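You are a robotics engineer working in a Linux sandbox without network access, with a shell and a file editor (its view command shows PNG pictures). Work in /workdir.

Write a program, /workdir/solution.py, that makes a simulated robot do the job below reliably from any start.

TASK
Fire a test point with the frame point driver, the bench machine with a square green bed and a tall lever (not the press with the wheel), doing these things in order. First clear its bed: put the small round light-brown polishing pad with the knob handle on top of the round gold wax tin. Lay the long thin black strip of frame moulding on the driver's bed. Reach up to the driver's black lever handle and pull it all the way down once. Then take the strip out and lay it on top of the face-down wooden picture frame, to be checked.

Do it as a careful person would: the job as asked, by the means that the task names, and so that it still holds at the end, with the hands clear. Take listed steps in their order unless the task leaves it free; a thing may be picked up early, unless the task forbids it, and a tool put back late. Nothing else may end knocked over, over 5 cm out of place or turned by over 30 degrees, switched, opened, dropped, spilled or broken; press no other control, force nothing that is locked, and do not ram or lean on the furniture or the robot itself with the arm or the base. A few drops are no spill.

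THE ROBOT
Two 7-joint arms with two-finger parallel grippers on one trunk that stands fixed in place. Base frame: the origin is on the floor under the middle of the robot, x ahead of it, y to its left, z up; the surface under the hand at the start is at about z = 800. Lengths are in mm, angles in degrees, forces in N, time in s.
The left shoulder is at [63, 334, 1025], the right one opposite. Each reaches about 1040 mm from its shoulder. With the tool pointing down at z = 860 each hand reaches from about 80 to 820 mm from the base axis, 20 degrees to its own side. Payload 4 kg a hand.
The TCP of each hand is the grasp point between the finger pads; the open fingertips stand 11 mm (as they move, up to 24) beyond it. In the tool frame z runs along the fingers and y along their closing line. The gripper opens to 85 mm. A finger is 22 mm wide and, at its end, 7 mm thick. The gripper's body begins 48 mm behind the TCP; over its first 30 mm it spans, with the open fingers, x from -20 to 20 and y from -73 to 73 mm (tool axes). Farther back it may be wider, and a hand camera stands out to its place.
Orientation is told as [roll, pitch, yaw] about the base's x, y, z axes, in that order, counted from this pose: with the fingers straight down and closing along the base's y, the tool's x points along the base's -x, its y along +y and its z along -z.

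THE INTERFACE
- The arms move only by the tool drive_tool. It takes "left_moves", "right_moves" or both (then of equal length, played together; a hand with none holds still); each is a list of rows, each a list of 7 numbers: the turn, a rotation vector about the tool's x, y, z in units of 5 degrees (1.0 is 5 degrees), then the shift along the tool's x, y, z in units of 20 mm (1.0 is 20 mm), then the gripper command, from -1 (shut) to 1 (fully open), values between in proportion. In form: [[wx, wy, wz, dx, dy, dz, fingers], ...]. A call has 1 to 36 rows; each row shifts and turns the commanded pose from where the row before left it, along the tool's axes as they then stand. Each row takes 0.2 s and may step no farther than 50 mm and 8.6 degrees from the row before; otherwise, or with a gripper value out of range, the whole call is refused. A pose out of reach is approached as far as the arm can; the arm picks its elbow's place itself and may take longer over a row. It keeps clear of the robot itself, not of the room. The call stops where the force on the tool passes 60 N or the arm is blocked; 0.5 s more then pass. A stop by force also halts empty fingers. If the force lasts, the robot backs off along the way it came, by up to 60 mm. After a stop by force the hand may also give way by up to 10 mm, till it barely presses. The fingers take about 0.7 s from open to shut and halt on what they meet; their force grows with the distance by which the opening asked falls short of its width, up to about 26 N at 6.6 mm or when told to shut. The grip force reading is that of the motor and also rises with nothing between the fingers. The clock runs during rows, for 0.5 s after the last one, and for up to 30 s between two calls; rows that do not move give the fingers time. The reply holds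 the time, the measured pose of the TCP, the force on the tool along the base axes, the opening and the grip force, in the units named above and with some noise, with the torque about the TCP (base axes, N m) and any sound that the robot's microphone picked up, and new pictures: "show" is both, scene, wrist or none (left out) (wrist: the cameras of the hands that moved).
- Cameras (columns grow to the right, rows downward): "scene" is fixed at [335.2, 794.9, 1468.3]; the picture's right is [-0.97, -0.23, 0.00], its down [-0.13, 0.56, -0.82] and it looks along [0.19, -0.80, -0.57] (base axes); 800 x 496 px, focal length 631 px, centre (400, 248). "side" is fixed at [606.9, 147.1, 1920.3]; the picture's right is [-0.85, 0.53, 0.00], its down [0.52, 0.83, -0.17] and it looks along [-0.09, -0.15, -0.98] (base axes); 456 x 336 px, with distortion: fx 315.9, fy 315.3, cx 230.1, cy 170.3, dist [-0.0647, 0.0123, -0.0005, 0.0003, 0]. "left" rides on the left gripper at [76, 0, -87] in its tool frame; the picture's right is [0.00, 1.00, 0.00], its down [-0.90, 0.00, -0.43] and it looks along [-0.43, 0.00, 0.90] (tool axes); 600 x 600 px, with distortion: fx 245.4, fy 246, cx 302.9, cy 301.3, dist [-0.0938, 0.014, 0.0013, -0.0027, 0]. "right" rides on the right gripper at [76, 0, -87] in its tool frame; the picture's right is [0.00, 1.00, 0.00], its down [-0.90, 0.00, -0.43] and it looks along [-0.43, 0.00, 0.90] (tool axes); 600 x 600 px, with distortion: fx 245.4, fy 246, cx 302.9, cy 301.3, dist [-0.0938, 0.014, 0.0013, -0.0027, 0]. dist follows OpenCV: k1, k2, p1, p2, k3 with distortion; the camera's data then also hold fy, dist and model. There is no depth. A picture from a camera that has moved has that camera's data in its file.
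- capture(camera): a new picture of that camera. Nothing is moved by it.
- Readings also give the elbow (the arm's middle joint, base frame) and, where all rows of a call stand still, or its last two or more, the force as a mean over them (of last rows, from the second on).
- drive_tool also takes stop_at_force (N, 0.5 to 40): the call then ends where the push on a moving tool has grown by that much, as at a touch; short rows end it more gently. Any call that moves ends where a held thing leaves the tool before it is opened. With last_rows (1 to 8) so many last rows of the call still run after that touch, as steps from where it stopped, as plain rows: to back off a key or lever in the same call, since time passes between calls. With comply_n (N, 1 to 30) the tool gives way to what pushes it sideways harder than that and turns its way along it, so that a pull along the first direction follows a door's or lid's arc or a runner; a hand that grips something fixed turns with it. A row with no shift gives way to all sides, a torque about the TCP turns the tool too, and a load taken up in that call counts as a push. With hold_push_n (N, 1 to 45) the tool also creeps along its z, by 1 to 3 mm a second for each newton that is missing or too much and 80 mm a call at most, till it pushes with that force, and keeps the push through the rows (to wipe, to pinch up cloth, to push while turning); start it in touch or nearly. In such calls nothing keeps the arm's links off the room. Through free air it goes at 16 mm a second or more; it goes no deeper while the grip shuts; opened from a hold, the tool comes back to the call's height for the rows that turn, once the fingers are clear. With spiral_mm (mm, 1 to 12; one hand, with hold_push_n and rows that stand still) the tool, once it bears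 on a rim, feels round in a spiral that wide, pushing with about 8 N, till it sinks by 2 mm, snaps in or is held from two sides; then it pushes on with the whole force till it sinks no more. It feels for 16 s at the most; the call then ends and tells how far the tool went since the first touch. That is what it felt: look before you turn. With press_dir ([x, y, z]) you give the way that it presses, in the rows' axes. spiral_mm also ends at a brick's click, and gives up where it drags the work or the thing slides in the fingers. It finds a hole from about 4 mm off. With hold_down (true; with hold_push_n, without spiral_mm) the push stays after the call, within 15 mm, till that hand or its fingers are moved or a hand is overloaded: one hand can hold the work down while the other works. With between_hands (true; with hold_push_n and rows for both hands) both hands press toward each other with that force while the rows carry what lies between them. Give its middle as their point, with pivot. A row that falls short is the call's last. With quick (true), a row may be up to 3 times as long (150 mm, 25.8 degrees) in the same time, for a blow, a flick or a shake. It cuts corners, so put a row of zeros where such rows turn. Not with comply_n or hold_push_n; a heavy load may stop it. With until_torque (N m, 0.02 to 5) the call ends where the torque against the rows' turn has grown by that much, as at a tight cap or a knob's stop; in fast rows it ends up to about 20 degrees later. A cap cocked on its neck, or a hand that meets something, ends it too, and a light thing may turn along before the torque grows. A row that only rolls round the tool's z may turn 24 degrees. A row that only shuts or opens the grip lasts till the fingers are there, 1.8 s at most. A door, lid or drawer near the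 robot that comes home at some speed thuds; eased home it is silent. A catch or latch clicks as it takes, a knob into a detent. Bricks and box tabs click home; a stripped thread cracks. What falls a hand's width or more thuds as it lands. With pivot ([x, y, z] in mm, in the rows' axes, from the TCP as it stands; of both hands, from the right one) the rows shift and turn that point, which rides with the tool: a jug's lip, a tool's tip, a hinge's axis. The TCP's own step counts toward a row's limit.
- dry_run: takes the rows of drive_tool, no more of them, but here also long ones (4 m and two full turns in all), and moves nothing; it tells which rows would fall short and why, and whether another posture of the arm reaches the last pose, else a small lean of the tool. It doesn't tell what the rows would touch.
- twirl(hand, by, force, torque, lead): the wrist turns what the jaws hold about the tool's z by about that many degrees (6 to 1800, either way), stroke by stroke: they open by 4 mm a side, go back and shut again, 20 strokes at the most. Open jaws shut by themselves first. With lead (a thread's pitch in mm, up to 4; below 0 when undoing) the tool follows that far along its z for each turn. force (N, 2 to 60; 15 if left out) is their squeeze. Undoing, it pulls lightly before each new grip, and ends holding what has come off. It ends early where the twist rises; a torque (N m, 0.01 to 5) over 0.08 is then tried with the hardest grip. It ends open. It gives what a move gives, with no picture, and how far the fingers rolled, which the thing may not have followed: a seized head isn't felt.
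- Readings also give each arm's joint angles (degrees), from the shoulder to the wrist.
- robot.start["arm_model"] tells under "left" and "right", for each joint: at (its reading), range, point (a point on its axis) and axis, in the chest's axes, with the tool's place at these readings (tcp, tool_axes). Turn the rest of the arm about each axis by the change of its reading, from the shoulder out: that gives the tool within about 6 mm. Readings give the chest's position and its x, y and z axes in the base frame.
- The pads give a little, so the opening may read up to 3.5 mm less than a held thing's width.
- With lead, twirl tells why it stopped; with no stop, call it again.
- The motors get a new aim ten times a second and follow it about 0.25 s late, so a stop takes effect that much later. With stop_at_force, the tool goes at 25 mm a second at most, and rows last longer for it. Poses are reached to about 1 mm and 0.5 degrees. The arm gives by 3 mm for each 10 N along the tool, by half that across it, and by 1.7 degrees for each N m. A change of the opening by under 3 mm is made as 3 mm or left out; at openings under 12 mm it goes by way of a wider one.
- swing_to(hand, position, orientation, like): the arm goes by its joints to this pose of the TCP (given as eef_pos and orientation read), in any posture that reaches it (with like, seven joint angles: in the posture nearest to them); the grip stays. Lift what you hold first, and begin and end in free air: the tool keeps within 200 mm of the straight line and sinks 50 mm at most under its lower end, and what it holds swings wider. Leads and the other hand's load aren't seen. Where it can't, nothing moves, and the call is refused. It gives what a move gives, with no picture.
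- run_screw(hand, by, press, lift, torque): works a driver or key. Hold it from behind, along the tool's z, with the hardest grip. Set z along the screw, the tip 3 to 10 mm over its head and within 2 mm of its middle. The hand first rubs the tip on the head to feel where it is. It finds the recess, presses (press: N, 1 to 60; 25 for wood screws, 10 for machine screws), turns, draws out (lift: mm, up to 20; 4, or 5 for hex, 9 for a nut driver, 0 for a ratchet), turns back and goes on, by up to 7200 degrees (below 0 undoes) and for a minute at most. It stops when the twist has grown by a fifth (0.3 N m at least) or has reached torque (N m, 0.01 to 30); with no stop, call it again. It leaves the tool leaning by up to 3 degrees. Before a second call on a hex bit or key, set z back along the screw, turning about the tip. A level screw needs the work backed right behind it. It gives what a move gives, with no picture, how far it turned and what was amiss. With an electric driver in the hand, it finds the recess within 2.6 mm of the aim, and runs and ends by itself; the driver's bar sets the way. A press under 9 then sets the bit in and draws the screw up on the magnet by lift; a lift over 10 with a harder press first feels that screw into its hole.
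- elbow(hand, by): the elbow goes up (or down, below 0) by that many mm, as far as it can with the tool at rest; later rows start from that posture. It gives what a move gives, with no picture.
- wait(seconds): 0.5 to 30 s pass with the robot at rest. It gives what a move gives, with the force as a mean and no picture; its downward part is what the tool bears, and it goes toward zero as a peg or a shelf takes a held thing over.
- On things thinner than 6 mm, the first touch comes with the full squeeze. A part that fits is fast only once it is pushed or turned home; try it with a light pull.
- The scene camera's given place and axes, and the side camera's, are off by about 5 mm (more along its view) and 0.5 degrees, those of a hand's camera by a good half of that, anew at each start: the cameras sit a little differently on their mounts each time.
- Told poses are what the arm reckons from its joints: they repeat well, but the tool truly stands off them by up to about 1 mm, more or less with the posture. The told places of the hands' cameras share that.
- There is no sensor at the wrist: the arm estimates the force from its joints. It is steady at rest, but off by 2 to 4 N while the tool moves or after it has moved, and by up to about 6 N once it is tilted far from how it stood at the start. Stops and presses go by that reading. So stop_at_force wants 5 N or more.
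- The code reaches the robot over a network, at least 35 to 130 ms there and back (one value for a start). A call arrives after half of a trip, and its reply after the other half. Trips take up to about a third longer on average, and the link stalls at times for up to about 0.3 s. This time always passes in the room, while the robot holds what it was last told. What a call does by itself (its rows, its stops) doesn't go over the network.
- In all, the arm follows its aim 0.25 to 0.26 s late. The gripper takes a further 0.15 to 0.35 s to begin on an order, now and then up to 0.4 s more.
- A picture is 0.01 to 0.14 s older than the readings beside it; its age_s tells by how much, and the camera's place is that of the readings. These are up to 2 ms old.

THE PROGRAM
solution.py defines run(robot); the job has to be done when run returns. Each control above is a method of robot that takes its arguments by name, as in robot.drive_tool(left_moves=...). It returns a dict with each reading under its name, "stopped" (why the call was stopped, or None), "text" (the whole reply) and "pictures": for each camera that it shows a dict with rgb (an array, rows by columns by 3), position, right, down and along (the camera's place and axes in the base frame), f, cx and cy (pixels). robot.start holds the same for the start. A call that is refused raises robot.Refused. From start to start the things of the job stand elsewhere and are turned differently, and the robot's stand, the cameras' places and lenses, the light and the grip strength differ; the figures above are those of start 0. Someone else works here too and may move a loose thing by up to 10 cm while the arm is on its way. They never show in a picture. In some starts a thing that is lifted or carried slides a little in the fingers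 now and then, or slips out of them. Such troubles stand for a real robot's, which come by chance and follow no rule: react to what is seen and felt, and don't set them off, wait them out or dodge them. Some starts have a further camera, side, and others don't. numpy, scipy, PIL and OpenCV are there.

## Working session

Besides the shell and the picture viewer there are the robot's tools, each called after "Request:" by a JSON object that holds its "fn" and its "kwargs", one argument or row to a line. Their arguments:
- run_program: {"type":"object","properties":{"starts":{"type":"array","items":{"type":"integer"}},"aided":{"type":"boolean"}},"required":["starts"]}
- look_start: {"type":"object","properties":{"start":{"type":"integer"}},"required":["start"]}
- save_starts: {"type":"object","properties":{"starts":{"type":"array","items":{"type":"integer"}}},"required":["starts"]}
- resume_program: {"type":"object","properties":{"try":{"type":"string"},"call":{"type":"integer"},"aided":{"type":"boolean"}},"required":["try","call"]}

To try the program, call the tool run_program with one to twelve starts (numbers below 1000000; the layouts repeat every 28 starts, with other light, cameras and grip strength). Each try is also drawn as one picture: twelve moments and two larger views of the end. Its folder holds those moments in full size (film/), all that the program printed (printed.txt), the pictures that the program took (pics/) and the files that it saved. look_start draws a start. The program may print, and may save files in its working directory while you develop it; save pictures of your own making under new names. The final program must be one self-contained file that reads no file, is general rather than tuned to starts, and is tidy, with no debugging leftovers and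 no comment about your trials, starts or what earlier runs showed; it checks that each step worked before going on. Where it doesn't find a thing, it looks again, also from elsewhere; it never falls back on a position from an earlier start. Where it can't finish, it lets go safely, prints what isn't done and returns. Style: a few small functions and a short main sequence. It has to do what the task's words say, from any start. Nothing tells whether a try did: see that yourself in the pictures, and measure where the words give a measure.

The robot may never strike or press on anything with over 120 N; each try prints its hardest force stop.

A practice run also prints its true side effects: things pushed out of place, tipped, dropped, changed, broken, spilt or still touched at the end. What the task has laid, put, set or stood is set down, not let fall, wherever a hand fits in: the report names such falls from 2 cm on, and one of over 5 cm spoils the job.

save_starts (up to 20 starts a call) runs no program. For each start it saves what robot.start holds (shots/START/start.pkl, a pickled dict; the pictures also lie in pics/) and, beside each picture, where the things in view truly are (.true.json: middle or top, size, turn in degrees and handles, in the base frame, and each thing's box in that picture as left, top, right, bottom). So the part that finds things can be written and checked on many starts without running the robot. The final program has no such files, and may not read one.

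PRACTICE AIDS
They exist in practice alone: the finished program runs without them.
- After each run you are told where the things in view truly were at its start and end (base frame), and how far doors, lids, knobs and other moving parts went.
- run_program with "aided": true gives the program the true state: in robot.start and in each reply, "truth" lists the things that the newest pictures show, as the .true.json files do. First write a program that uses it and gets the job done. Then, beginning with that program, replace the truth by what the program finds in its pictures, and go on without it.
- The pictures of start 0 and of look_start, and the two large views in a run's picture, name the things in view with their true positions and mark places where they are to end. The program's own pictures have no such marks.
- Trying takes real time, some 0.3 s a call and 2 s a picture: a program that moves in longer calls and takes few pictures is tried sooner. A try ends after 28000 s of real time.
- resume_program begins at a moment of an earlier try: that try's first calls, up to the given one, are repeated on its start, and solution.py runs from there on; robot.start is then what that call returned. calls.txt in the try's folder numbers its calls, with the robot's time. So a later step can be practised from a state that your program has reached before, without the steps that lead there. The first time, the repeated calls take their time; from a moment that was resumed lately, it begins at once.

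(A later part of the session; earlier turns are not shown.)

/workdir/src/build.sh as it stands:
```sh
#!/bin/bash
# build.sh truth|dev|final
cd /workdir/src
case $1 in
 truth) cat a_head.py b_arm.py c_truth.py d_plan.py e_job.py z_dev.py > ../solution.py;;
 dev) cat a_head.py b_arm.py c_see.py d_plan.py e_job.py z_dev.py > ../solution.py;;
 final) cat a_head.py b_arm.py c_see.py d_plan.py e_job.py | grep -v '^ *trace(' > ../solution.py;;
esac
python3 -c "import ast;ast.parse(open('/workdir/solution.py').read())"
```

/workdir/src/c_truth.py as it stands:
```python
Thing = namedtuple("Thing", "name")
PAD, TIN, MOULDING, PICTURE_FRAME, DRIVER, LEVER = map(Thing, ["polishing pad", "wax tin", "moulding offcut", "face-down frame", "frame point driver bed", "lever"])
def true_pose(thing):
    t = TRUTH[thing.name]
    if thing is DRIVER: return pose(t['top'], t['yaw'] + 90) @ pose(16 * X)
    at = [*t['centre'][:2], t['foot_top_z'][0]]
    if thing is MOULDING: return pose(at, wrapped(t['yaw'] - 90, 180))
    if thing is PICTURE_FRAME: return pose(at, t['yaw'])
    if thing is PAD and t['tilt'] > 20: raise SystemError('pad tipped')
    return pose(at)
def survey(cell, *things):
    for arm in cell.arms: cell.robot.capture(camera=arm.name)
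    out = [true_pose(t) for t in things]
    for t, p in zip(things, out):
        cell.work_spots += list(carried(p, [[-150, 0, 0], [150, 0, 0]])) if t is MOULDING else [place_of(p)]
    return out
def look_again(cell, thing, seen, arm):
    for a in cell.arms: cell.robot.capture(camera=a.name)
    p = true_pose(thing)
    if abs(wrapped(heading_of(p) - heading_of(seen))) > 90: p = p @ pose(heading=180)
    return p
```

```bash
cd /workdir; cat src/d_plan.py src/e_job.py src/z_dev.py
```

```text
# ---------------------------------------------------------------- planning

Plan = namedtuple("Plan", "way load cost choice")   # tool poses, balls held (tool frame), dislike, details
UNFIT = 1000.0                                      # the cost of a leg that can't be driven


class Dice:
    """A row of numbers from 0 to 1 that stands for all the free choices of a plan."""

    def __init__(self, genes):
        self.genes = iter(genes)

    def between(self, low, high):
        return low + next(self.genes) * (high - low)

    def pick(self, *options):
        return options[int(self.between(0, len(options) - 1e-9))]


def clearance(cell, arm, joints, load=None, lever=True):
    """The tool poses of many postures, and how clear of everything they are (1: amply, 0: touching)."""
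    tool, middles, radii = arm.balls(joints)
    to_driver = np.linalg.inv(cell.places[DRIVER])
    own = carried(to_driver, middles)
    gaps = [distance_to_box(own, *part) - radii for part in DRIVER_PARTS[2:]]
    if lever:
        handle = lever_pose(np.eye(4), 0)
        ends = carried(handle, [-HANDLE_LENGTH / 2 * Y, HANDLE_LENGTH / 2 * Y])
        gaps.append(distance_to_segment(own, PIVOT, place_of(handle)) - 7 - radii)
        gaps.append(distance_to_segment(own, *ends) - HANDLE_WIDTH / 2 - radii)
    gaps.append(3 * (middles[..., 2] - CLUTTER - radii)[:, :-2])
    from_work = np.min([distance_to_segment(own[..., :2], np.zeros(2), spot[:2])
                        for spot in carried(to_driver, cell.work_spots)], 0)
    from_machines = np.max([WORK_ROOM - from_work, middles[..., 2] - MACHINES, -BED[0] / 2 - own[..., 0]], 0)
    gaps.append((from_machines - radii)[:, 3:])
    gaps.append(cell.wall - middles[..., 0] - (middles[..., 2] - BENCH) / 5 - radii + 15)
    gaps.append(np.linalg.norm(middles[..., :2], axis=-1) - 70 - radii)
    other = cell.other(arm)
    _, others, other_radii = other.balls(other.joints[None])
    gaps += [np.linalg.norm(middles - middle, axis=-1) - radius - radii - 20
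             for middle, radius in list(zip(others[0], other_radii))[::2]]
    if load is not None:
        held = carried(to_driver, carried(tool, load[..., :3]))
        margins = zip((3, 3, 1, 1), DRIVER_PARTS)
        gaps += [weight * (distance_to_box(held, *part) - load[..., 3]) for weight, part in margins]
    return tool, np.min([gap.min(1) for gap in gaps], 0) / 40


def rehearse(cell, arm, plans, joints, held=(), lever=np.inf):
    """What each plan costs when begun in its posture.

    held: the legs of the way on which the load has to stay clear of the driver, too.
    lever: the leg from which on the lever is no obstacle, but the thing to be taken.
    """
    ways, loads = np.array([plan.way for plan in plans]), np.array([plan.load for plan in plans])
    cost = np.array([plan.cost for plan in plans], float)
    allowed = np.minimum(0, clearance(cell, arm, joints)[1] - 0.1)
    for leg in range(1, ways.shape[1]):
        worst = np.zeros(len(plans))
        for goals in steps_between(ways[:, leg - 1], ways[:, leg], 35.0, 10.0):
            before, joints = joints, arm.solve(joints, goals, 2)
            tool, clear = clearance(cell, arm, joints, loads if leg in held else None, leg < lever)
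            spare, short = arm.spare(joints), apart(tool, goals)
            bad = (clear < allowed) | (spare < 1) | (short > 6) | (np.abs(joints - before).max(1) > 0.5)
            dislike = 10 * np.maximum(0, 1 - clear) ** 2 + 5 * np.maximum(0, 1 - spare / 15) ** 2
            worst = np.maximum(worst, dislike + bad * (UNFIT + short))
        cost += worst
    return cost


def search(cell, propose, judge, generations):
    """Breeds plans for the lowest cost; returns that cost and its plan."""
    genes = cell.random.random((300, 32))
    for spread in np.geomspace(0.3, 0.06, generations):
        plans = [propose(Dice(row)) for row in genes]
        cost = judge(plans)
        best = np.argsort(cost)[:24]
        children = genes[cell.random.choice(best, 120)]
        children += cell.random.normal(0, spread, children.shape) * (cell.random.random(children.shape) < 0.4)
        genes = np.vstack([genes[best], children.clip(0, 1)])
    return cost[best[0]], plans[best[0]]


def choose(cell, propose, **conditions):
    """The best plan that begins in free air: its arm, itself and its first posture."""
    def best_for(arm):
        def with_seed(dice):
            return arm.rest + [dice.between(-by, by) for by in (1.2, 0.4, 1.2, 0.4, 1.4, 0.5, 1.4)], propose(dice)

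        def postures_of(options):
            seeds, plans = zip(*options)
            return plans, arm.solve(np.array(seeds), np.array([plan.way[0] for plan in plans]), 15)

        def judge(options):
            plans, postures = postures_of(options)
            swing = np.min([clearance(cell, arm, arm.joints + part * (postures - arm.joints))[1]
                            for part in (0.25, 0.5, 0.75, 1.0)], 0)
            return (rehearse(cell, arm, plans, postures, **conditions) + UNFIT * (swing < 0.6)
                    + 10 * np.maximum(0, 1.5 - swing) + 0.2 * np.linalg.norm(postures - arm.rest, axis=1))

        cost, option = search(cell, with_seed, judge, 10)
        (plan,), (posture,) = postures_of([option])
        return cost, arm, plan, posture

    cost, *best = min(map(best_for, cell.arms), key=lambda found: found[0])
    if cost >= UNFIT:
        raise Trouble("no clear way was found")
    return best


def choose_from_here(cell, arm, propose, generations=4, **conditions):
    """The best way that begins where the arm stands."""
    def judge(plans):
        return rehearse(cell, arm, plans, np.tile(arm.joints, (len(plans), 1)), **conditions)

    cost, plan = search(cell, propose, judge, generations)
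    if cost >= UNFIT:
        raise Trouble("no clear way was found")
    return plan.way[1:]


def effort(way):
    return sum(0.004 * apart(a, b) + 0.7 * np.linalg.norm(turn_between(a, b)) for a, b in zip(way, way[1:]))


def above(tool, dice):
    """A pose in free air from which the tool may come down to this one."""
    x, y, _ = place_of(tool)
    return shifted(tool, [dice.between(280, max(x, 300) + 40), y + dice.between(-160, 160), HIGH] - place_of(tool))


def withdraw(cell, arm):
    """Takes an empty hand up into free air and back to its home."""
    def propose(dice):
        clear = shifted(backed(arm.aim, dice.between(0, 140)), dice.between(0, 100) * Z)
        top = above(clear, dice)
        top = dice.pick(top, tool_pose(place_of(top), dice.between(-60, 60), dice.between(20, 50)))
        return Plan([arm.aim, clear, top], (), effort([arm.aim, clear, top]), None)

    if apart(arm.at, arm.lookout(LOOKOUTS[0])) > 5:
        arm.move(*choose_from_here(cell, arm, propose))
        arm.set_fingers(FULL_GAP)
        go_to_lookout(arm, LOOKOUTS[0])


# ---------------------------------------------------------------- picking up and setting down
#
# A route is a function from a thing's pose to its next poses: two that free it of its support,
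# three through the air, and then its landing. "grips" and "routes" draw one of their kind from dice.

LOADS = {PAD: np.array([[0, 0, PAD_RADIUS, PAD_RADIUS]]),
         MOULDING: np.array([[x, 0, 12, 12] for x in np.linspace(-140, 140, 13)])}


def level(at, heading, height):
    return pose([at[0], at[1], height], heading)


def in_hand(thing, grip):
    return np.c_[carried(np.linalg.inv(grip), LOADS[thing][:, :3]), LOADS[thing][:, 3]]


def hover(grasp):
    return shifted(backed(grasp, 35), 22 * Z)


def reach_for(cell, thing, grips, routes, opening):
    """Brings a hand over the thing, with a grip in which it can go the whole of some route."""
    def propose(dice):
        grip, dislike = grips(dice)
        grasp, route = seen @ grip, routes(dice)
        dislike += sum(30 * (np.linalg.norm(place_of(grasp) - spot) < 25) for spot in cell.misses)
        way = [above(hover(grasp), dice), hover(grasp), grasp] + [stop @ grip for stop in route(seen)]
        way.append(backed(way[-1], 60))
        return Plan(way, in_hand(thing, grip), dislike + effort(way), (grip, route))

    seen = cell.places[thing]
    arm, plan, posture = choose(cell, propose, held=(5, 6, 7))
    arm.grip, route = plan.choice
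    arm.swing(plan.way[0], posture)
    arm.set_fingers(opening)
    arm.move(plan.way[1])
    if not look_again(cell, thing, arm):
        raise Trouble(f"the {thing.name} has moved")
    grasp = cell.places[thing] @ arm.grip
    arm.move(hover(grasp))
    return arm, grasp, route


def close_on(arm, narrowest, widest):
    arm.set_fingers(0.0)
    return narrowest < arm.gap < widest


def carry(cell, arm, routes, known):
    """Carries what is held over its goal; returns the tool poses that are left of the route."""
    def propose(dice):
        route = routes(dice) if dice.between(0, 1) < 0.9 else known
        way = [arm.aim] + [stop @ arm.grip for stop in route(arm.aim @ np.linalg.inv(arm.grip))]
        return Plan(way, in_hand(arm.holding, arm.grip), effort(way), None)

    way = choose_from_here(cell, arm, propose, held=(3, 4, 5))
    arm.move(*way[:2])
    arm.move(*way[2:5])
    return way[5:]


def lower(arm, goal, beyond=15):
    """Lowers the tool by feel; tells whether what it holds, or its fingertips, came to stand."""
    return arm.feel(shifted(goal, 8 * Z), step=5.0) or arm.feel(shifted(goal, -beyond * Z))


def land(arm, goal):
    if not lower(arm, goal, 25):
        raise Trouble(f"nothing was felt under the {arm.holding.name}")


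def set_on(cell, arm, support, routes, known):
    """Sets what is held on a loose thing, following that thing if it has been moved."""
    for _ in range(3):
        seen = cell.places[support]
        goal, = carry(cell, arm, routes, known)
        if look_again(cell, support, arm):
            return land(arm, goal)
        if apart(cell.places[support], seen) > 130:
            break
    raise Trouble(f"the {support.name} does not stay in its place")


def let_go(cell, arm, wider):
    if arm.holding:
        held = arm.at @ np.linalg.inv(arm.grip)
        cell.places[arm.holding] = settled(cell, arm.holding, pose(place_of(held), heading_of(held)))
    arm.set_fingers(min(FULL_GAP, arm.gap + wider))
    arm.move(backed(arm.aim, 45))
    withdraw(cell, arm)


def make_safe(cell):
    """Sets down whatever is held and clears the hands."""
    for arm in cell.arms:
        if arm.holding:
            arm.feel(shifted(arm.aim, -80 * Z), step=3.0)
        if arm.opening == 0:
            arm.set_fingers(arm.gap + 7)
        if cell.wall:
            withdraw(cell, arm)


# ---------------------------------------------------------------- the pad

PAD_CARRY = BENCH + 36      # the height of its underside on the way: low, in case it slips


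def take_pad(cell, grips, routes):
    arm, grasp, route = reach_for(cell, PAD, grips, routes, 60.0)
    if arm.feel(grasp, step=5.0) and apart(arm.at, grasp) > 8:
        raise Trouble("the fingers met something beside the pad")
    if not close_on(arm, 18, 34):
        raise Trouble("the fingers missed the pad")
    arm.holding = PAD
    return arm, route


def stand_pad_up(cell, pad):
    """Takes the lying pad's knob from above and turns the pad till it tips back onto its felt."""
    def grips(dice):
        knob = carried(pad, [(KNOB_HEIGHT - 3) * Z])[0]
        return np.linalg.inv(pad) @ tool_pose(knob + 13 * Z, heading_of(pad), dice.between(-25, 10)), 0

    def routes(dice):
        heading, tilt = heading_of(pad) + dice.between(-170, 170), dice.between(20, 32)
        spot = place_of(pad)[:2] + [dice.between(-25, 25), dice.between(-25, 25)]
        down = pose([*spot, ground(cell, PAD, spot) + PAD_RADIUS * np.sin(np.radians(tilt))], heading, -tilt)
        return lambda held: [shifted(held, 3 * Z), shifted(held, 35 * Z),
                             pose(place_of(held) + 35 * Z, heading, -PAD_TIPPED),
                             shifted(down, 50 * Z), shifted(down, 30 * Z), down]

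    arm, route = take_pad(cell, grips, routes)
    land(arm, *carry(cell, arm, routes, route))
    let_go(cell, arm, 35)


def put_pad_on_tin(cell):
    def grips(dice):
        lean = dice.between(10, 60)
        heading = dice.between(-110, 110) - heading_of(cell.places[PAD])
        return tool_pose(KNOB_HEIGHT * Z, heading, lean), 0.04 * lean

    def routes(dice):
        """Straight, or round either side of the driver's head."""
        turns = [dice.between(-90, 90) for _ in range(3)]
        aside, skipped = dice.pick(-1, 1) * dice.between(70, 220), dice.pick(0, 1, 2)
        gates = carried(cell.places[DRIVER], [[dice.between(-90, 40), aside, 0], [dice.between(110, 240), aside, 0]])

        def route(pad):
            start, end = place_of(pad), place_of(cell.places[TIN])
            spots = [start] * (1 + skipped) + list(gates[skipped:]) + [end]
            stops = [level(spot, heading_of(pad) + turn, PAD_CARRY) for spot, turn in zip(spots, [0] + turns)]
            return [shifted(pad, 3 * Z), *stops, level(end, heading_of(stops[-1]), BENCH + TIN_TOP)]
        return route

    arm, route = take_pad(cell, grips, routes)
    set_on(cell, arm, TIN, routes, route)
    let_go(cell, arm, 25)


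def pad_is_on_tin(tin, pad):
    return pad[2, 2] > 0.9 and np.hypot(*(place_of(pad) - place_of(tin))[:2]) < TIN_RADIUS - PAD_RADIUS


def clear_bed(cell):
    _, pad = survey(cell, TIN, PAD)
    if pad[2, 2] < 0.5:
        stand_pad_up(cell, pad)
        if survey(cell, TIN, PAD)[1][2, 2] < 0.5:
            raise Trouble("the pad still lies on its side")
    put_pad_on_tin(cell)
    if not pad_is_on_tin(*survey(cell, TIN, PAD)):
        raise Trouble("the pad is not on the tin")


# ---------------------------------------------------------------- the strip

STRIP_CARRY = BENCH + 46
STRIP_OPENING = 31.0        # leaves a finger room between the strip and the fence


def room_for_fingers(cell, grasp):
    """Whether the open fingers come down clear of the fence and of what stands beside the strip."""
    tips = carried(grasp, [[x, side * (STRIP_OPENING / 2 + y), FINGER_TIP - 6]
                           for x in (-11, 11) for y in (0, 4, 8, 12.5) for side in (-1, 1)])
    own = carried(np.linalg.inv(cell.places[DRIVER]), tips) * [1, 1, 0]
    higher = ground(cell, MOULDING, tips[:, :2]).max() - tips[:, 2].min()
    return distance_to_box(own, *DRIVER_PARTS[1]).min() > 0 and higher < 2


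def take_strip(cell, routes):
    """Grips it across, as low as the fingers go, and a little short of its middle."""
    def grips(dice):
        lean, short = dice.between(22, 45), dice.between(0, 136)
        lowest = FINGER_TIP * np.cos(np.radians(lean)) + FINGER_WIDTH / 2 * np.sin(np.radians(lean))
        grip = pose(heading=dice.pick(0, 180)) @ tool_pose(
            [-short - 18 * np.sin(np.radians(lean)), 0, lowest + 1], 0, lean)
        cramped = not room_for_fingers(cell, cell.places[MOULDING] @ grip)
        return grip, 60 * cramped + 0.1 * lean + 0.002 * (short - 35) ** 2

    arm, grasp, route = reach_for(cell, MOULDING, grips, routes, STRIP_OPENING)
    lower(arm, grasp, 10)
    arm.move(shifted(arm.aim, 1.5 * Z))
    if not close_on(arm, 12, 27):
        cell.misses.append(place_of(grasp))
        raise Trouble("the fingers missed the strip")
    arm.holding = MOULDING
    return arm, route


def out_from_head(cell, strip):
    """Where the strip has to be slid to before it can be lifted."""
    driver = cell.places[DRIVER]
    own = carried(np.linalg.inv(driver) @ strip, LOADS[MOULDING][:, :3])
    under = own[(np.abs(own[:, 1]) < 45) & (own[:, 0] < 75), 0]
    return shifted(strip, -np.max(under - BEFORE_RAM, initial=0) * driver[:3, 0])


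def strip_routes(cell, landings):
    """Routes by way of a place where the strip can be turned; landings(choice) gives their last poses."""
    def routes(dice):
        choice, share, turned = dice.between(0, 1), dice.between(0, 1), min(1, dice.between(0, 1.5))
        aside = np.array([dice.between(-120, 120), dice.between(-120, 120), 0]) * np.sin(np.pi * share)

        def route(strip):
            raised, last = shifted(strip, 3 * Z), landings(choice)
            out = out_from_head(cell, raised)
            start, end, heading = place_of(out), place_of(last[0]), heading_of(out)
            turn = wrapped(heading_of(last[0]) - heading)
            return [raised, out, level(start, heading, max(STRIP_CARRY, start[2] + 15)),
                    level(start + share * (end - start) + aside, heading + turned * turn, STRIP_CARRY),
                    level(end, heading + turn, STRIP_CARRY), *last]
        return route
    return routes


def strip_is_under_ram(driver, strip):
    own = np.linalg.inv(driver) @ strip
    x, y, z = place_of(own)
    return abs(x - UNDER_RAM) < 12 and abs(y) < 45 and abs(z) < 8 and abs(wrapped(heading_of(own) - 90, 180)) < 10


def load_strip(cell):
    def landings(choice):
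        return [cell.places[DRIVER] @ pose(x * X, 90 if choice < 0.5 else -90) for x in (BEFORE_RAM, UNDER_RAM)]

    survey(cell, PICTURE_FRAME, MOULDING)
    routes = strip_routes(cell, landings)
    arm, route = take_strip(cell, routes)
    landing, end = carry(cell, arm, routes, route)
    land(arm, landing)
    end = shifted(end, (place_of(arm.at) - place_of(landing)) * Z)
    arm.move(shifted(arm.aim, 4 * Z))
    if arm.feel(shifted(end, 4 * Z), step=5.0):
        arm.move(shifted(arm.aim, -6 * cell.places[DRIVER][:3, 0]))
    arm.feel(shifted(arm.aim, -8 * Z))
    let_go(cell, arm, 7)
    if not strip_is_under_ram(*survey(cell, DRIVER, MOULDING)):
        raise Trouble("the strip is not under the ram")


def strip_is_on_frame(frame, strip):
    x, y, z = place_of(np.linalg.inv(frame) @ strip)
    return abs(x) < 45 and abs(y) < 35 and abs(z - FRAME[2]) < 8 and abs(pitch_of(strip)) < 3.5


def unload_strip(cell):
    def landings(choice):
        """Across the frame's middle, turned so that the ends stay off the driver's bed."""
        laid = [cell.places[PICTURE_FRAME] @ pose(FRAME[2] * Z, heading)
                for heading in 360 * choice + np.arange(0, 180, 10)]
        own = carried(np.linalg.inv(cell.places[DRIVER]) @ laid, LOADS[MOULDING][:, :3])
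        return [laid[np.argmax(np.minimum(distance_to_box(own, *DRIVER_PARTS[0]).min(1), 45))]]

    survey(cell, PICTURE_FRAME, MOULDING)
    routes = strip_routes(cell, landings)
    arm, route = take_strip(cell, routes)
    set_on(cell, arm, PICTURE_FRAME, routes, route)
    let_go(cell, arm, 14)
    if not strip_is_on_frame(*survey(cell, PICTURE_FRAME, MOULDING)):
        raise Trouble("the strip is not on the frame")


# ---------------------------------------------------------------- the lever

def lever_angle(cell, arm):
    """How far the lever is pulled, going by the hand that holds it."""
    x, _, z = place_of(np.linalg.inv(cell.places[DRIVER]) @ arm.at @ np.linalg.inv(arm.grip)) - PIVOT
    return np.degrees(np.arctan2(-x, z)) - LEVER_REST


def lever_arc(cell, grip, start, end):
    count = int(abs(end - start) // 5) + 2
    return [lever_pose(cell.places[DRIVER], angle) @ grip for angle in np.linspace(start, end, count)[1:]]


def take_handle(cell):
    """The fingers close along the handle's path, so that one of them pushes it all the way."""
    def propose(dice):
        lean = dice.between(25, 80)
        grip = pose(heading=dice.pick(-90, 90)) @ tool_pose([-27, 0, 0], 0, lean) @ pose(-5 * Z, dice.pick(0, 180))
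        grasp = lever_pose(cell.places[DRIVER], 0) @ grip
        way = [above(backed(grasp, 90), dice), backed(grasp, 90), grasp]
        return Plan(way + lever_arc(cell, grip, 0, LEVER_TRAVEL + 6), (), 0.03 * abs(lean - 60), grip)

    arm, plan, posture = choose(cell, propose, lever=2)
    arm.grip = plan.choice
    arm.swing(plan.way[0], posture)
    arm.set_fingers(55.0)
    arm.move(plan.way[1])
    if arm.feel(plan.way[2], step=5.0):
        raise Trouble("the fingers met something beside the handle")
    if not close_on(arm, HANDLE_WIDTH - 4, HANDLE_WIDTH + 5):
        raise Trouble("the fingers missed the handle")
    arm.set_fingers(arm.gap + 4)
    return arm


def press_to_stop(cell, arm):
    """Pulls the lever, the last part in short steps; tells whether it came to rest on its stop."""
    arm.drive(lever_arc(cell, arm.grip, 0, LEVER_TRAVEL - 6), 12.0)
    angles = [0.0, lever_angle(cell, arm)]
    for asked in LEVER_TRAVEL + np.arange(-4.5, 18, 1.5):
        arm.drive([lever_pose(cell.places[DRIVER], asked) @ arm.grip], 12.0)
        angles.append(lever_angle(cell, arm))
        trace('lever', asked, angles[-1])
        if min(angles[-3:]) > LEVER_TRAVEL - 4 and np.ptp(angles[-3:]) < 1.1:
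            return True
        if np.linalg.norm(arm.force) > 50:
            break
    return False


def pull_lever(cell):
    if not cell.fired:
        arm = take_handle(cell)
        cell.fired = press_to_stop(cell, arm)
        arm.drive(lever_arc(cell, arm.grip, lever_angle(cell, arm), 0), 15.0)
        let_go(cell, arm, 25)
    if not cell.fired:
        survey(cell, DRIVER)
        raise Trouble("the lever did not come down to its stop")


# ---------------------------------------------------------------- the job

class Cell:
    """The robot and what it knows of the bench."""

    def __init__(self, robot):
        self.robot, self.random = robot, np.random.default_rng(0)
        self.arms = [Arm(robot, name) for name in HANDS]
        self.places, self.work_spots, self.wall = {}, [], None
        self.misses, self.fired = [], False

    def other(self, arm):
        return self.arms[1 - self.arms.index(arm)]


def check_pad(cell):
    if not pad_is_on_tin(*survey(cell, TIN, PAD)):
        clear_bed(cell)


def succeeds(cell, step):
    try:
        step(cell)
        return True
    except (Trouble, cell.robot.Refused) as trouble:
        print(f"{step.__name__.replace('_', ' ')}: {trouble}")
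        return False


def attempt(cell, step, tries=12):
    for _ in range(tries):
        if succeeds(cell, step):
            return True
        if not any(succeeds(cell, make_safe) for _ in range(4)):
            break
    return False


def run(robot):
    cell = Cell(robot)
    steps = [get_ready, clear_bed, load_strip, pull_lever, unload_strip, check_pad]
    for done, step in enumerate(steps):
        if not attempt(cell, step):
            print("Not done:", ", ".join(left.__name__.replace("_", " ") for left in steps[done:]))
            return
    print("Done: the point is fired, the pad is on the tin and the strip lies on the frame.")


import pickle, sys, time, traceback
TRUTH = {}; LOG = open('log.txt', 'w'); SHOTS = []
def trace(*a): print(*a, file=LOG, flush=True)
class Spy:
    def __init__(s, robot):
        s.robot, s.start, s.Refused, s.state = robot, robot.start, robot.Refused, dict(robot.start); s.note(robot.start)
    def note(s, r):
        for t in r.get('truth', []): TRUTH[t['name']] = t
    def __getattr__(s, name):
        def call(**k):
            r = getattr(s.robot, name)(**k); s.note(r)
            who = '>'.join(f.name for f in traceback.extract_stack()[:-1] if f.filename == __file__ and f.name not in ('run', 'attempt', 'drive', 'real_run', '<listcomp>', 'succeeds', 'take_view', 'go_to_lookout', '<genexpr>'))
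            if name == 'capture':
                p = dict(r['pictures'][k['camera']]); p['rgb'] = cv2.imencode('.png', p['rgb'])[1]
                SHOTS.append(dict(who=who, camera=k['camera'], pic=p, truth=dict(TRUTH), fresh=[t['name'] for t in r.get('truth', [])],
                                  state={a: b for a, b in s.state.items() if a not in ('pictures', 'truth', 'text')}))
                trace('shot', len(SHOTS) - 1, who, k['camera'])
            else:
                s.state.update(r); h = k.get('hand') or ('left' if 'left_moves' in k else 'right')
                trace(r['time_s'], who, h, r[h + '_eef_pos'], r[h + '_orientation'], 'q', [int(v) for v in r[h + '_joint angles']], 'F', r[h + '_contact_force'], 'gap', r[h + '_finger_gap'], (r['stopped'] or '')[:75], [l for l in r['text'].split('\n') if 'heard' in l or 'reach' in l] or '')
            return r
        return call
real_run = run
def run(robot):
    try: real_run(Spy(robot))
    finally:
        pickle.dump(dict(start={k: v for k, v in robot.start.items() if k != 'pictures'}, shots=SHOTS), open('shots.pkl', 'wb')); LOG.close()
```

```bash
cd /workdir; src/build.sh dev; cat dev/lg.sh dev/data.py dev/track.py; ls; ls runs | tail -5
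```

```text
#!/bin/bash
# lg.sh run t0 t1
awk -v a=$2 -v b=$3 '$1+0>=a && $1+0<=b && $1!="shot"' /workdir/runs/$1/log.txt | sed -E 's/(clear_bed|load_strip|unload_strip|fetch_strip)>//g; s/q \[[^]]*\]//; s/stopped in row/ROW/; s/\((left|right) hand\): //; s/, / /g; s/the force on the tool.*changed.*/touch/' | cut -c1-${4:-170}
import pickle,cv2,numpy as np,functools
@functools.lru_cache(4)
def run(r):
    D=pickle.load(open(f'/workdir/runs/{r}/shots.pkl','rb'))
    for s in D['shots']:
        s['pic']['rgb']=cv2.imdecode(s['pic']['rgb'],1)
    return D
import pickle,sys,numpy as np
for r in sys.argv[1:]:
    D=pickle.load(open(f'/workdir/runs/{r}/shots.pkl','rb')); last={}; print(r)
    for i,s in enumerate(D['shots']):
        for n in ('polishing pad','wax tin','moulding offcut','face-down frame','frame point driver bed'):
            t=s['truth'].get(n)
            if not t: continue
            v=np.r_[t.get('centre',t.get('top')),t['yaw'],t.get('tilt',0)]
            if n in last and np.abs(v-last[n]).max()>2.5 and 'set_on' not in s['who'] or n in last and n in('wax tin','face-down frame') and np.abs(v-last[n]).max()>2.5: print('  ',i,s['state']['time_s'],s['who'][-45:],n,v.round().astype(int).tolist())
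            if 'set_on' not in s['who'] or n in('wax tin','face-down frame'): last[n]=v
dev
pics
runs
shots
solution.py
src
start0
tr.py
012_start3
013_start0
013_start13
013_start15
013_start4
```

Request:
{"fn": "run_program", "kwargs": {
  "starts": [4],
  "aided": true
}}

```text
start 4: the program ran to its end; ended at 257 s after 111 calls; force stops 0; side effects: none; picture: runs/014_start4/film.png
truly, at the start (base frame, mm): polishing pad middle [460.0, -300.0, 847.0], turned 90.0 degrees; wax tin middle [830.0, -250.0, 808.0], turned 90.0 degrees; moulding offcut middle [648.0, 161.0, 808.0], turned 90.0 degrees; frame point driver bed top [519.0, -270.0, 822.0], turned -90.0 degrees; frame point driver lever middle [575.0, -270.0, 1050.0], turned to -0.0 degrees (shut 0.0, open 62.0); face-down frame middle [450.0, 0.0, 808.0], turned -88.0 degrees; bag sealer arm middle [524.0, 538.0, 959.0], turned to -0.0 degrees (shut 0.0, open 28.0); bag sealer power switch middle [450.0, 492.0, 870.0], turned to -7.0 degrees (shut -7.0, open 7.0); warped book middle [470.0, 280.0, 815.0], turned -90.0 degrees; bag sealer middle [530.0, 580.0, 847.0], turned -90.0 degrees; warped book middle [690.0, 280.0, 815.0], turned -86.0 degrees
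truly, at the end (base frame, mm): polishing pad middle [833.0, -252.0, 838.0], turned 166.0 degrees; wax tin middle [830.0, -250.0, 808.0], turned 90.0 degrees; moulding offcut middle [451.0, 3.0, 824.0], turned -36.0 degrees; frame point driver bed top [519.0, -270.0, 822.0], turned -90.0 degrees; frame point driver lever middle [575.0, -270.0, 1050.0], turned to -0.0 degrees (shut 0.0, open 62.0); face-down frame middle [450.0, 0.0, 808.0], turned -88.0 degrees
truly, parts that move: frame point driver lever turns from 0 (shut) to 62 (open) degrees: -0 at the start, -0 to 62 on the way, -0 at the end; bag sealer arm turns from 0 (shut) to 28 (open) degrees: -0 at the start, -0 to -0 on the way, -0 at the end; bag sealer power switch turns from -7 (shut) to 7 (open) degrees: -7 at the start, -7 to -7 on the way, -7 at the end; frame point driver ram slides from 0 (shut) to 30 (open) mm: -0 at the start, -0 to 14.3 on the way, -0 at the end; book press wheel turns from 0 (shut) to 1800 (open) degrees: 0 at the start, 0 to 0 on the way, 0 at the end; book press platen slides from 0 (shut) to 60 (open) mm: -0 at the start, -0 to -0 on the way, -0 at the end
Done: the point is fired, the pad is on the tin and the strip lies on the frame.
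```

```bash
cd /workdir; grep -E '^(find|again|mount|wall|lever)' runs/014_start4/log.txt | cut -c1-120; ls runs/013_start4
```

```text
mount left [ 0.19 -0.16  0.08] [2.8 1.6 3.7]
mount right [ 0.15 -0.44  0.21] [0.4 3.4 0.9]
find point driver 0.68 [ 538.9 -270.9  822. ] 0.5 0.0
find wax tin 0.79 [ 834.  -250.2  800. ] 0.0 0.0
find picture frame 0.68 [450.4   1.1 800. ] 92.5 0.0
find strip 0.61 [655.1 160.9 796.3] 0.3 -0.3
wall 944.0
find wax tin 0.82 [ 833.8 -250.2  800. ] 0.0 0.0
find polishing pad 0.54 [ 462.3 -301.7  822. ] 6.6 0.0
again polishing pad 0.77 [ 458.8 -300.5  822. ] 3.8 0.0
again wax tin 0.55 [ 830.2 -250.7  800. ] 0.0 0.0
find wax tin 0.53 [ 833.  -249.8  800. ] 0.0 0.0
find polishing pad 0.57 [ 838.4 -254.2  813. ] 100.4 0.0
find picture frame 0.63 [4.506e+02 6.000e-01 8.000e+02] 92.1 0.0
find strip 0.61 [652.  160.4 799.5] -0.2 -0.5
again strip 0.82 [653.8 159.1 800. ] 0.0 0.0
find point driver 0.66 [ 539.5 -270.5  822. ] 0.5 0.0
find strip 0.47 [ 581.1 -264.2  821.8] -88.5 -0.2
lever 57.5 56.14186870181241
lever 59.0 57.42562503619962
lever 60.5 59.12433521424177
lever 62.0 60.35403716248783
lever 63.5 62.102457330076916
lever 65.0 63.163703076768826
lever 66.5 63.212822533988415
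lever 68.0 63.260193193479765
find picture frame 0.76 [450.9   1.4 800. ] 91.9 0.0
find strip 0.5 [ 581.7 -264.8  820.9] -88.4 -0.5
again strip 0.6 [ 578.1 -264.9  822. ] -88.0 0.0
again picture frame 0.76 [ 4.511e+02 -2.000e-01  8.000e+02] 92.1 0.0
find picture frame 0.56 [450.8   1.4 800. ] 92.1 0.0
find strip 0.71 [452.8   6.4 817.2] -126.0 1.3
find wax tin 0.54 [ 833.  -249.4  800. ] 0.0 0.0
find polishing pad 0.57 [ 838.5 -254.1  813. ] 104.9 0.0
film
film.png
log.txt
pics
printed.txt
solution.py
```

View /workdir/runs/014_start4/film.png

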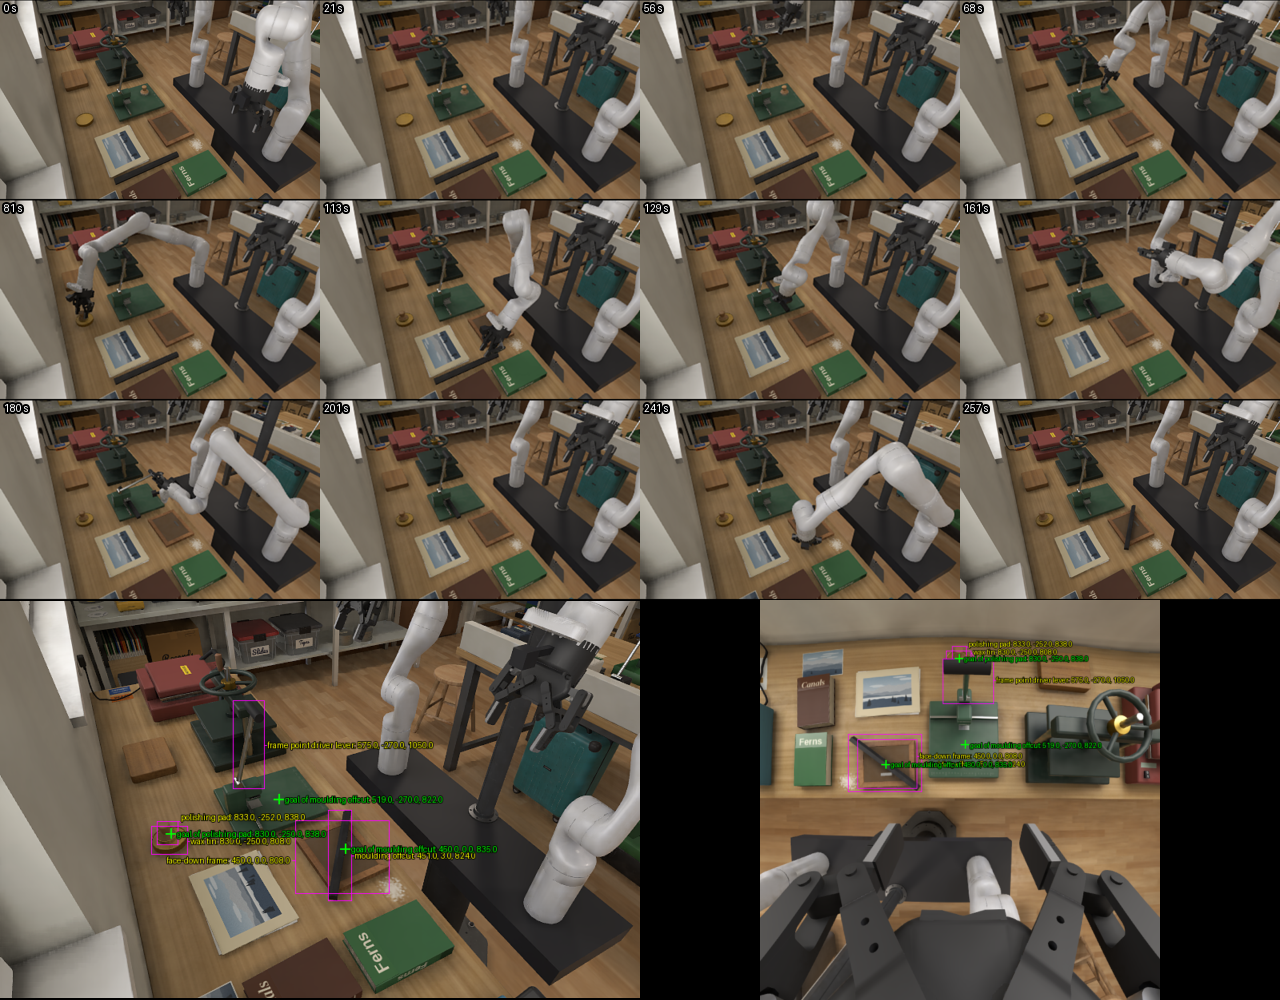

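Request:
{"fn": "run_program", "kwargs": {
  "starts": [3,5,15,8,27,16],
  "aided": true
}}

```text
start 3: the program ran to its end; ended at 243 s after 111 calls; force stops 0; side effects: none; picture: runs/015_start3/film.png
truly, at the start (base frame, mm): polishing pad middle [410.0, -250.0, 847.0], turned 90.0 degrees; wax tin middle [780.0, -200.0, 808.0], turned 90.0 degrees; moulding offcut middle [598.0, 211.0, 808.0], turned 90.0 degrees; frame point driver bed top [469.0, -220.0, 822.0], turned -90.0 degrees; frame point driver lever middle [525.0, -220.0, 1050.0], turned to -0.0 degrees (shut 0.0, open 62.0); face-down frame middle [400.0, 50.0, 808.0], turned -88.0 degrees
truly, at the end (base frame, mm): polishing pad middle [782.0, -200.0, 838.0], turned 122.0 degrees; wax tin middle [780.0, -200.0, 808.0], turned 90.0 degrees; moulding offcut middle [400.0, 52.0, 824.0], turned -34.0 degrees; frame point driver bed top [469.0, -220.0, 822.0], turned -90.0 degrees; frame point driver lever middle [525.0, -220.0, 1050.0], turned to -0.0 degrees (shut 0.0, open 62.0); face-down frame middle [400.0, 50.0, 808.0], turned -88.0 degrees
truly, parts that move: frame point driver lever turns from 0 (shut) to 62 (open) degrees: -0 at the start, -0 to 62 on the way, -0 at the end; bag sealer arm turns from 0 (shut) to 28 (open) degrees: -0 at the start, -0 to -0 on the way, -0 at the end; frame point driver ram slides from 0 (shut) to 30 (open) mm: -0 at the start, -0 to 14.3 on the way, -0 at the end; book press wheel turns from 0 (shut) to 1800 (open) degrees: 0 at the start, 0 to 0 on the way, 0 at the end; book press platen slides from 0 (shut) to 60 (open) mm: -0 at the start, -0 to -0 on the way, -0 at the end; bag sealer power switch turns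 from -7 (shut) to 7 (open) degrees: -7 at the start, -7 to -7 on the way, -7 at the end
Done: the point is fired, the pad is on the tin and the strip lies on the frame.

start 5: the program ran to its end; ended at 353 s after 142 calls; force stops 0; side effects: none; picture: runs/015_start5/film.png
truly, at the start (base frame, mm): polishing pad middle [510.0, -300.0, 847.0], turned 90.0 degrees; wax tin middle [880.0, -250.0, 808.0], turned 90.0 degrees; moulding offcut middle [698.0, 161.0, 808.0], turned 90.0 degrees; frame point driver bed top [569.0, -270.0, 822.0], turned -90.0 degrees; frame point driver lever middle [625.0, -270.0, 1050.0], turned to -0.0 degrees (shut 0.0, open 62.0); face-down frame middle [500.0, 0.0, 808.0], turned -88.0 degrees; bag sealer power switch middle [500.0, 492.0, 870.0], turned to -7.0 degrees (shut -7.0, open 7.0); bag sealer arm middle [574.0, 538.0, 959.0], turned to -0.0 degrees (shut 0.0, open 28.0); warped book middle [520.0, 280.0, 815.0], turned -90.0 degrees; bag sealer middle [580.0, 580.0, 847.0], turned -90.0 degrees
truly, at the end (base frame, mm): polishing pad middle [881.0, -248.0, 838.0], turned 81.0 degrees; wax tin middle [880.0, -250.0, 808.0], turned 90.0 degrees; moulding offcut middle [503.0, 7.0, 824.0], turned -33.0 degrees; frame point driver bed top [569.0, -270.0, 822.0], turned -90.0 degrees; frame point driver lever middle [625.0, -270.0, 1050.0], turned to -0.0 degrees (shut 0.0, open 62.0); face-down frame middle [500.0, 0.0, 808.0], turned -88.0 degrees
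truly, parts that move: frame point driver lever turns from 0 (shut) to 62 (open) degrees: -0 at the start, -0 to 62 on the way, -0 at the end; bag sealer power switch turns from -7 (shut) to 7 (open) degrees: -7 at the start, -7 to -7 on the way, -7 at the end; bag sealer arm turns from 0 (shut) to 28 (open) degrees: -0 at the start, -0 to -0 on the way, -0 at the end; frame point driver ram slides from 0 (shut) to 30 (open) mm: -0 at the start, -0 to 14.3 on the way, -0 at the end; book press wheel turns from 0 (shut) to 1800 (open) degrees: 0 at the start, 0 to 0 on the way, 0 at the end; book press platen slides from 0 (shut) to 60 (open) mm: -0 at the start, -0 to -0 on the way, -0 at the end
clear bed: no clear way was found
unload strip: the strip slipped out of the fingers
Done: the point is fired, the pad is on the tin and the strip lies on the frame.

start 15: the program ran to its end; ended at 532 s after 214 calls; force stops 0; side effects: none; picture: runs/015_start15/film.png
truly, at the start (base frame, mm): polishing pad middle [510.0, -350.0, 847.0], turned 90.0 degrees; wax tin middle [880.0, -300.0, 808.0], turned 90.0 degrees; moulding offcut middle [698.0, 111.0, 808.0], turned 90.0 degrees; frame point driver bed top [569.0, -320.0, 822.0], turned -90.0 degrees; frame point driver lever middle [625.0, -320.0, 1050.0], turned to -0.0 degrees (shut 0.0, open 62.0); face-down frame middle [500.0, -50.0, 808.0], turned -88.0 degrees; bag sealer arm middle [574.0, 488.0, 959.0], turned to -0.0 degrees (shut 0.0, open 28.0); bag sealer power switch middle [500.0, 442.0, 870.0], turned to -7.0 degrees (shut -7.0, open 7.0); warped book middle [520.0, 230.0, 815.0], turned -90.0 degrees; bag sealer middle [580.0, 530.0, 847.0], turned -90.0 degrees
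truly, at the end (base frame, mm): polishing pad middle [882.0, -298.0, 838.0], turned 128.0 degrees; wax tin middle [880.0, -300.0, 808.0], turned 90.0 degrees; moulding offcut middle [638.0, 139.0, 808.0], turned 90.0 degrees; frame point driver bed top [569.0, -320.0, 822.0], turned -90.0 degrees; frame point driver lever middle [625.0, -320.0, 1050.0], turned to -0.0 degrees (shut 0.0, open 62.0); face-down frame middle [500.0, -50.0, 808.0], turned -88.0 degrees
truly, parts that move: frame point driver lever turns from 0 (shut) to 62 (open) degrees: -0 at the start, -0 to -0 on the way, -0 at the end; bag sealer arm turns from 0 (shut) to 28 (open) degrees: -0 at the start, -0 to -0 on the way, -0 at the end; bag sealer power switch turns from -7 (shut) to 7 (open) degrees: -7 at the start, -7 to -7 on the way, -7 at the end; frame point driver ram slides from 0 (shut) to 30 (open) mm: -0 at the start, -0 to -0 on the way, -0 at the end; book press wheel turns from 0 (shut) to 1800 (open) degrees: 0 at the start, 0 to 0 on the way, 0 at the end; book press platen slides from 0 (shut) to 60 (open) mm: -0 at the start, -0 to -0 on the way, -0 at the end
load strip: the fingers missed the strip
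load strip: the fingers missed the strip
load strip: the fingers missed the strip
load strip: the fingers missed the strip
load strip: the fingers missed the strip
load strip: the fingers missed the strip
load strip: the fingers missed the strip
load strip: the fingers missed the strip
load strip: the fingers missed the strip
load strip: the fingers missed the strip
load strip: the fingers missed the strip
load strip: the fingers missed the strip
Not done: load strip, pull lever, unload strip, check pad

start 8: the program ran to its end; ended at 270 s after 119 calls; force stops 0; side effects: none; picture: runs/015_start8/film.png
truly, at the start (base frame, mm): polishing pad middle [360.0, -250.0, 847.0], turned 90.0 degrees; wax tin middle [730.0, -200.0, 808.0], turned 90.0 degrees; moulding offcut middle [548.0, 211.0, 808.0], turned 90.0 degrees; frame point driver bed top [419.0, -220.0, 822.0], turned -90.0 degrees; frame point driver lever middle [475.0, -220.0, 1050.0], turned to -0.0 degrees (shut 0.0, open 62.0); face-down frame middle [350.0, 50.0, 808.0], turned -88.0 degrees; frame point driver ram middle [482.0, -220.0, 863.0], slid to -0.0 (shut 0.0, open 30.0)
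truly, at the end (base frame, mm): polishing pad middle [730.0, -200.0, 838.0], turned 111.0 degrees; wax tin middle [730.0, -200.0, 808.0], turned 90.0 degrees; moulding offcut middle [361.0, 68.0, 824.0], turned -38.0 degrees; frame point driver bed top [419.0, -220.0, 822.0], turned -90.0 degrees; frame point driver lever middle [475.0, -220.0, 1050.0], turned to -0.0 degrees (shut 0.0, open 62.0); face-down frame middle [350.0, 50.0, 808.0], turned -88.0 degrees; book press wheel middle [410.0, -607.0, 1024.0], turned to 0.0 degrees (shut 0.0, open 1800.0); frame point driver ram middle [482.0, -220.0, 863.0], slid to -0.0 (shut 0.0, open 30.0)
truly, parts that move: frame point driver lever turns from 0 (shut) to 62 (open) degrees: -0 at the start, -0 to 62 on the way, -0 at the end; frame point driver ram slides from 0 (shut) to 30 (open) mm: -0 at the start, -0 to 14.3 on the way, -0 at the end; bag sealer arm turns from 0 (shut) to 28 (open) degrees: -0 at the start, -0 to -0 on the way, -0 at the end; book press wheel turns from 0 (shut) to 1800 (open) degrees: 0 at the start, 0 to 0 on the way, 0 at the end; book press platen slides from 0 (shut) to 60 (open) mm: -0 at the start, -0 to -0 on the way, -0 at the end; bag sealer power switch turns from -7 (shut) to 7 (open) degrees: -7 at the start, -7 to -7 on the way, -7 at the end
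unload strip: the strip has moved
Done: the point is fired, the pad is on the tin and the strip lies on the frame.

start 27: the program ran to its end; ended at 371 s after 153 calls; force stops 0; side effects: none; picture: runs/015_start27/film.png
truly, at the start (base frame, mm): polishing pad middle [410.0, -350.0, 847.0], turned 90.0 degrees; wax tin middle [780.0, -300.0, 808.0], turned 90.0 degrees; moulding offcut middle [598.0, 111.0, 808.0], turned 90.0 degrees; frame point driver bed top [469.0, -320.0, 822.0], turned -90.0 degrees; frame point driver lever middle [525.0, -320.0, 1050.0], turned to -0.0 degrees (shut 0.0, open 62.0); face-down frame middle [400.0, -50.0, 808.0], turned -88.0 degrees; bag sealer arm middle [474.0, 488.0, 959.0], turned to -0.0 degrees (shut 0.0, open 28.0); bag sealer power switch middle [400.0, 442.0, 870.0], turned to -7.0 degrees (shut -7.0, open 7.0); warped book middle [420.0, 230.0, 815.0], turned -90.0 degrees; bag sealer middle [480.0, 530.0, 847.0], turned -90.0 degrees; warped book middle [640.0, 230.0, 815.0], turned -86.0 degrees
truly, at the end (base frame, mm): polishing pad middle [786.0, -301.0, 838.0], turned 67.0 degrees; wax tin middle [780.0, -300.0, 808.0], turned 90.0 degrees; moulding offcut middle [400.0, -52.0, 824.0], turned -36.0 degrees; frame point driver bed top [469.0, -320.0, 822.0], turned -90.0 degrees; frame point driver lever middle [525.0, -320.0, 1050.0], turned to -0.0 degrees (shut 0.0, open 62.0); face-down frame middle [401.0, -52.0, 808.0], turned -88.0 degrees; bag sealer arm middle [474.0, 488.0, 959.0], turned to -0.0 degrees (shut 0.0, open 28.0); bag sealer power switch middle [400.0, 442.0, 870.0], turned to -7.0 degrees (shut -7.0, open 7.0)
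truly, parts that move: frame point driver lever turns from 0 (shut) to 62 (open) degrees: -0 at the start, -0 to 62 on the way, -0 at the end; bag sealer arm turns from 0 (shut) to 28 (open) degrees: -0 at the start, -0 to -0 on the way, -0 at the end; bag sealer power switch turns from -7 (shut) to 7 (open) degrees: -7 at the start, -7 to -7 on the way, -7 at the end; frame point driver ram slides from 0 (shut) to 30 (open) mm: -0 at the start, -0 to 14.3 on the way, -0 at the end; book press wheel turns from 0 (shut) to 1800 (open) degrees: 0 at the start, 0 to 0 on the way, 0 at the end; book press platen slides from 0 (shut) to 60 (open) mm: -0 at the start, -0 to -0 on the way, -0 at the end
clear bed: the polishing pad has moved
unload strip: the strip slipped out of the fingers
Done: the point is fired, the pad is on the tin and the strip lies on the frame.

start 16: the program ran to its end; ended at 248 s after 111 calls; force stops 0; side effects: none; picture: runs/015_start16/film.png
truly, at the start (base frame, mm): polishing pad middle [410.0, -150.0, 847.0], turned 90.0 degrees; wax tin middle [780.0, -100.0, 808.0], turned 90.0 degrees; moulding offcut middle [598.0, 311.0, 808.0], turned 90.0 degrees; frame point driver bed top [469.0, -120.0, 822.0], turned -90.0 degrees; frame point driver lever middle [525.0, -120.0, 1050.0], turned to -0.0 degrees (shut 0.0, open 62.0); face-down frame middle [400.0, 150.0, 808.0], turned -88.0 degrees; frame point driver ram middle [532.0, -120.0, 863.0], slid to -0.0 (shut 0.0, open 30.0)
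truly, at the end (base frame, mm): polishing pad middle [777.0, -99.0, 838.0], turned 116.0 degrees; wax tin middle [780.0, -100.0, 808.0], turned 90.0 degrees; moulding offcut middle [396.0, 146.0, 824.0], turned -34.0 degrees; frame point driver bed top [469.0, -120.0, 822.0], turned -90.0 degrees; frame point driver lever middle [525.0, -120.0, 1050.0], turned to -0.0 degrees (shut 0.0, open 62.0); face-down frame middle [400.0, 150.0, 808.0], turned -88.0 degrees; book press wheel middle [460.0, -507.0, 1024.0], turned to 0.0 degrees (shut 0.0, open 1800.0)
truly, parts that move: frame point driver lever turns from 0 (shut) to 62 (open) degrees: -0 at the start, -0 to 62 on the way, -0 at the end; frame point driver ram slides from 0 (shut) to 30 (open) mm: -0 at the start, -0 to 14.3 on the way, -0 at the end; book press wheel turns from 0 (shut) to 1800 (open) degrees: 0 at the start, 0 to 0 on the way, 0 at the end; book press platen slides from 0 (shut) to 60 (open) mm: -0 at the start, -0 to -0 on the way, -0 at the end; bag sealer arm turns from 0 (shut) to 28 (open) degrees: -0 at the start, -0 to -0 on the way, -0 at the end; bag sealer power switch turns from -7 (shut) to 7 (open) degrees: -7 at the start, -7 to -7 on the way, -7 at the end
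Done: the point is fired, the pad is on the tin and the strip lies on the frame.
```

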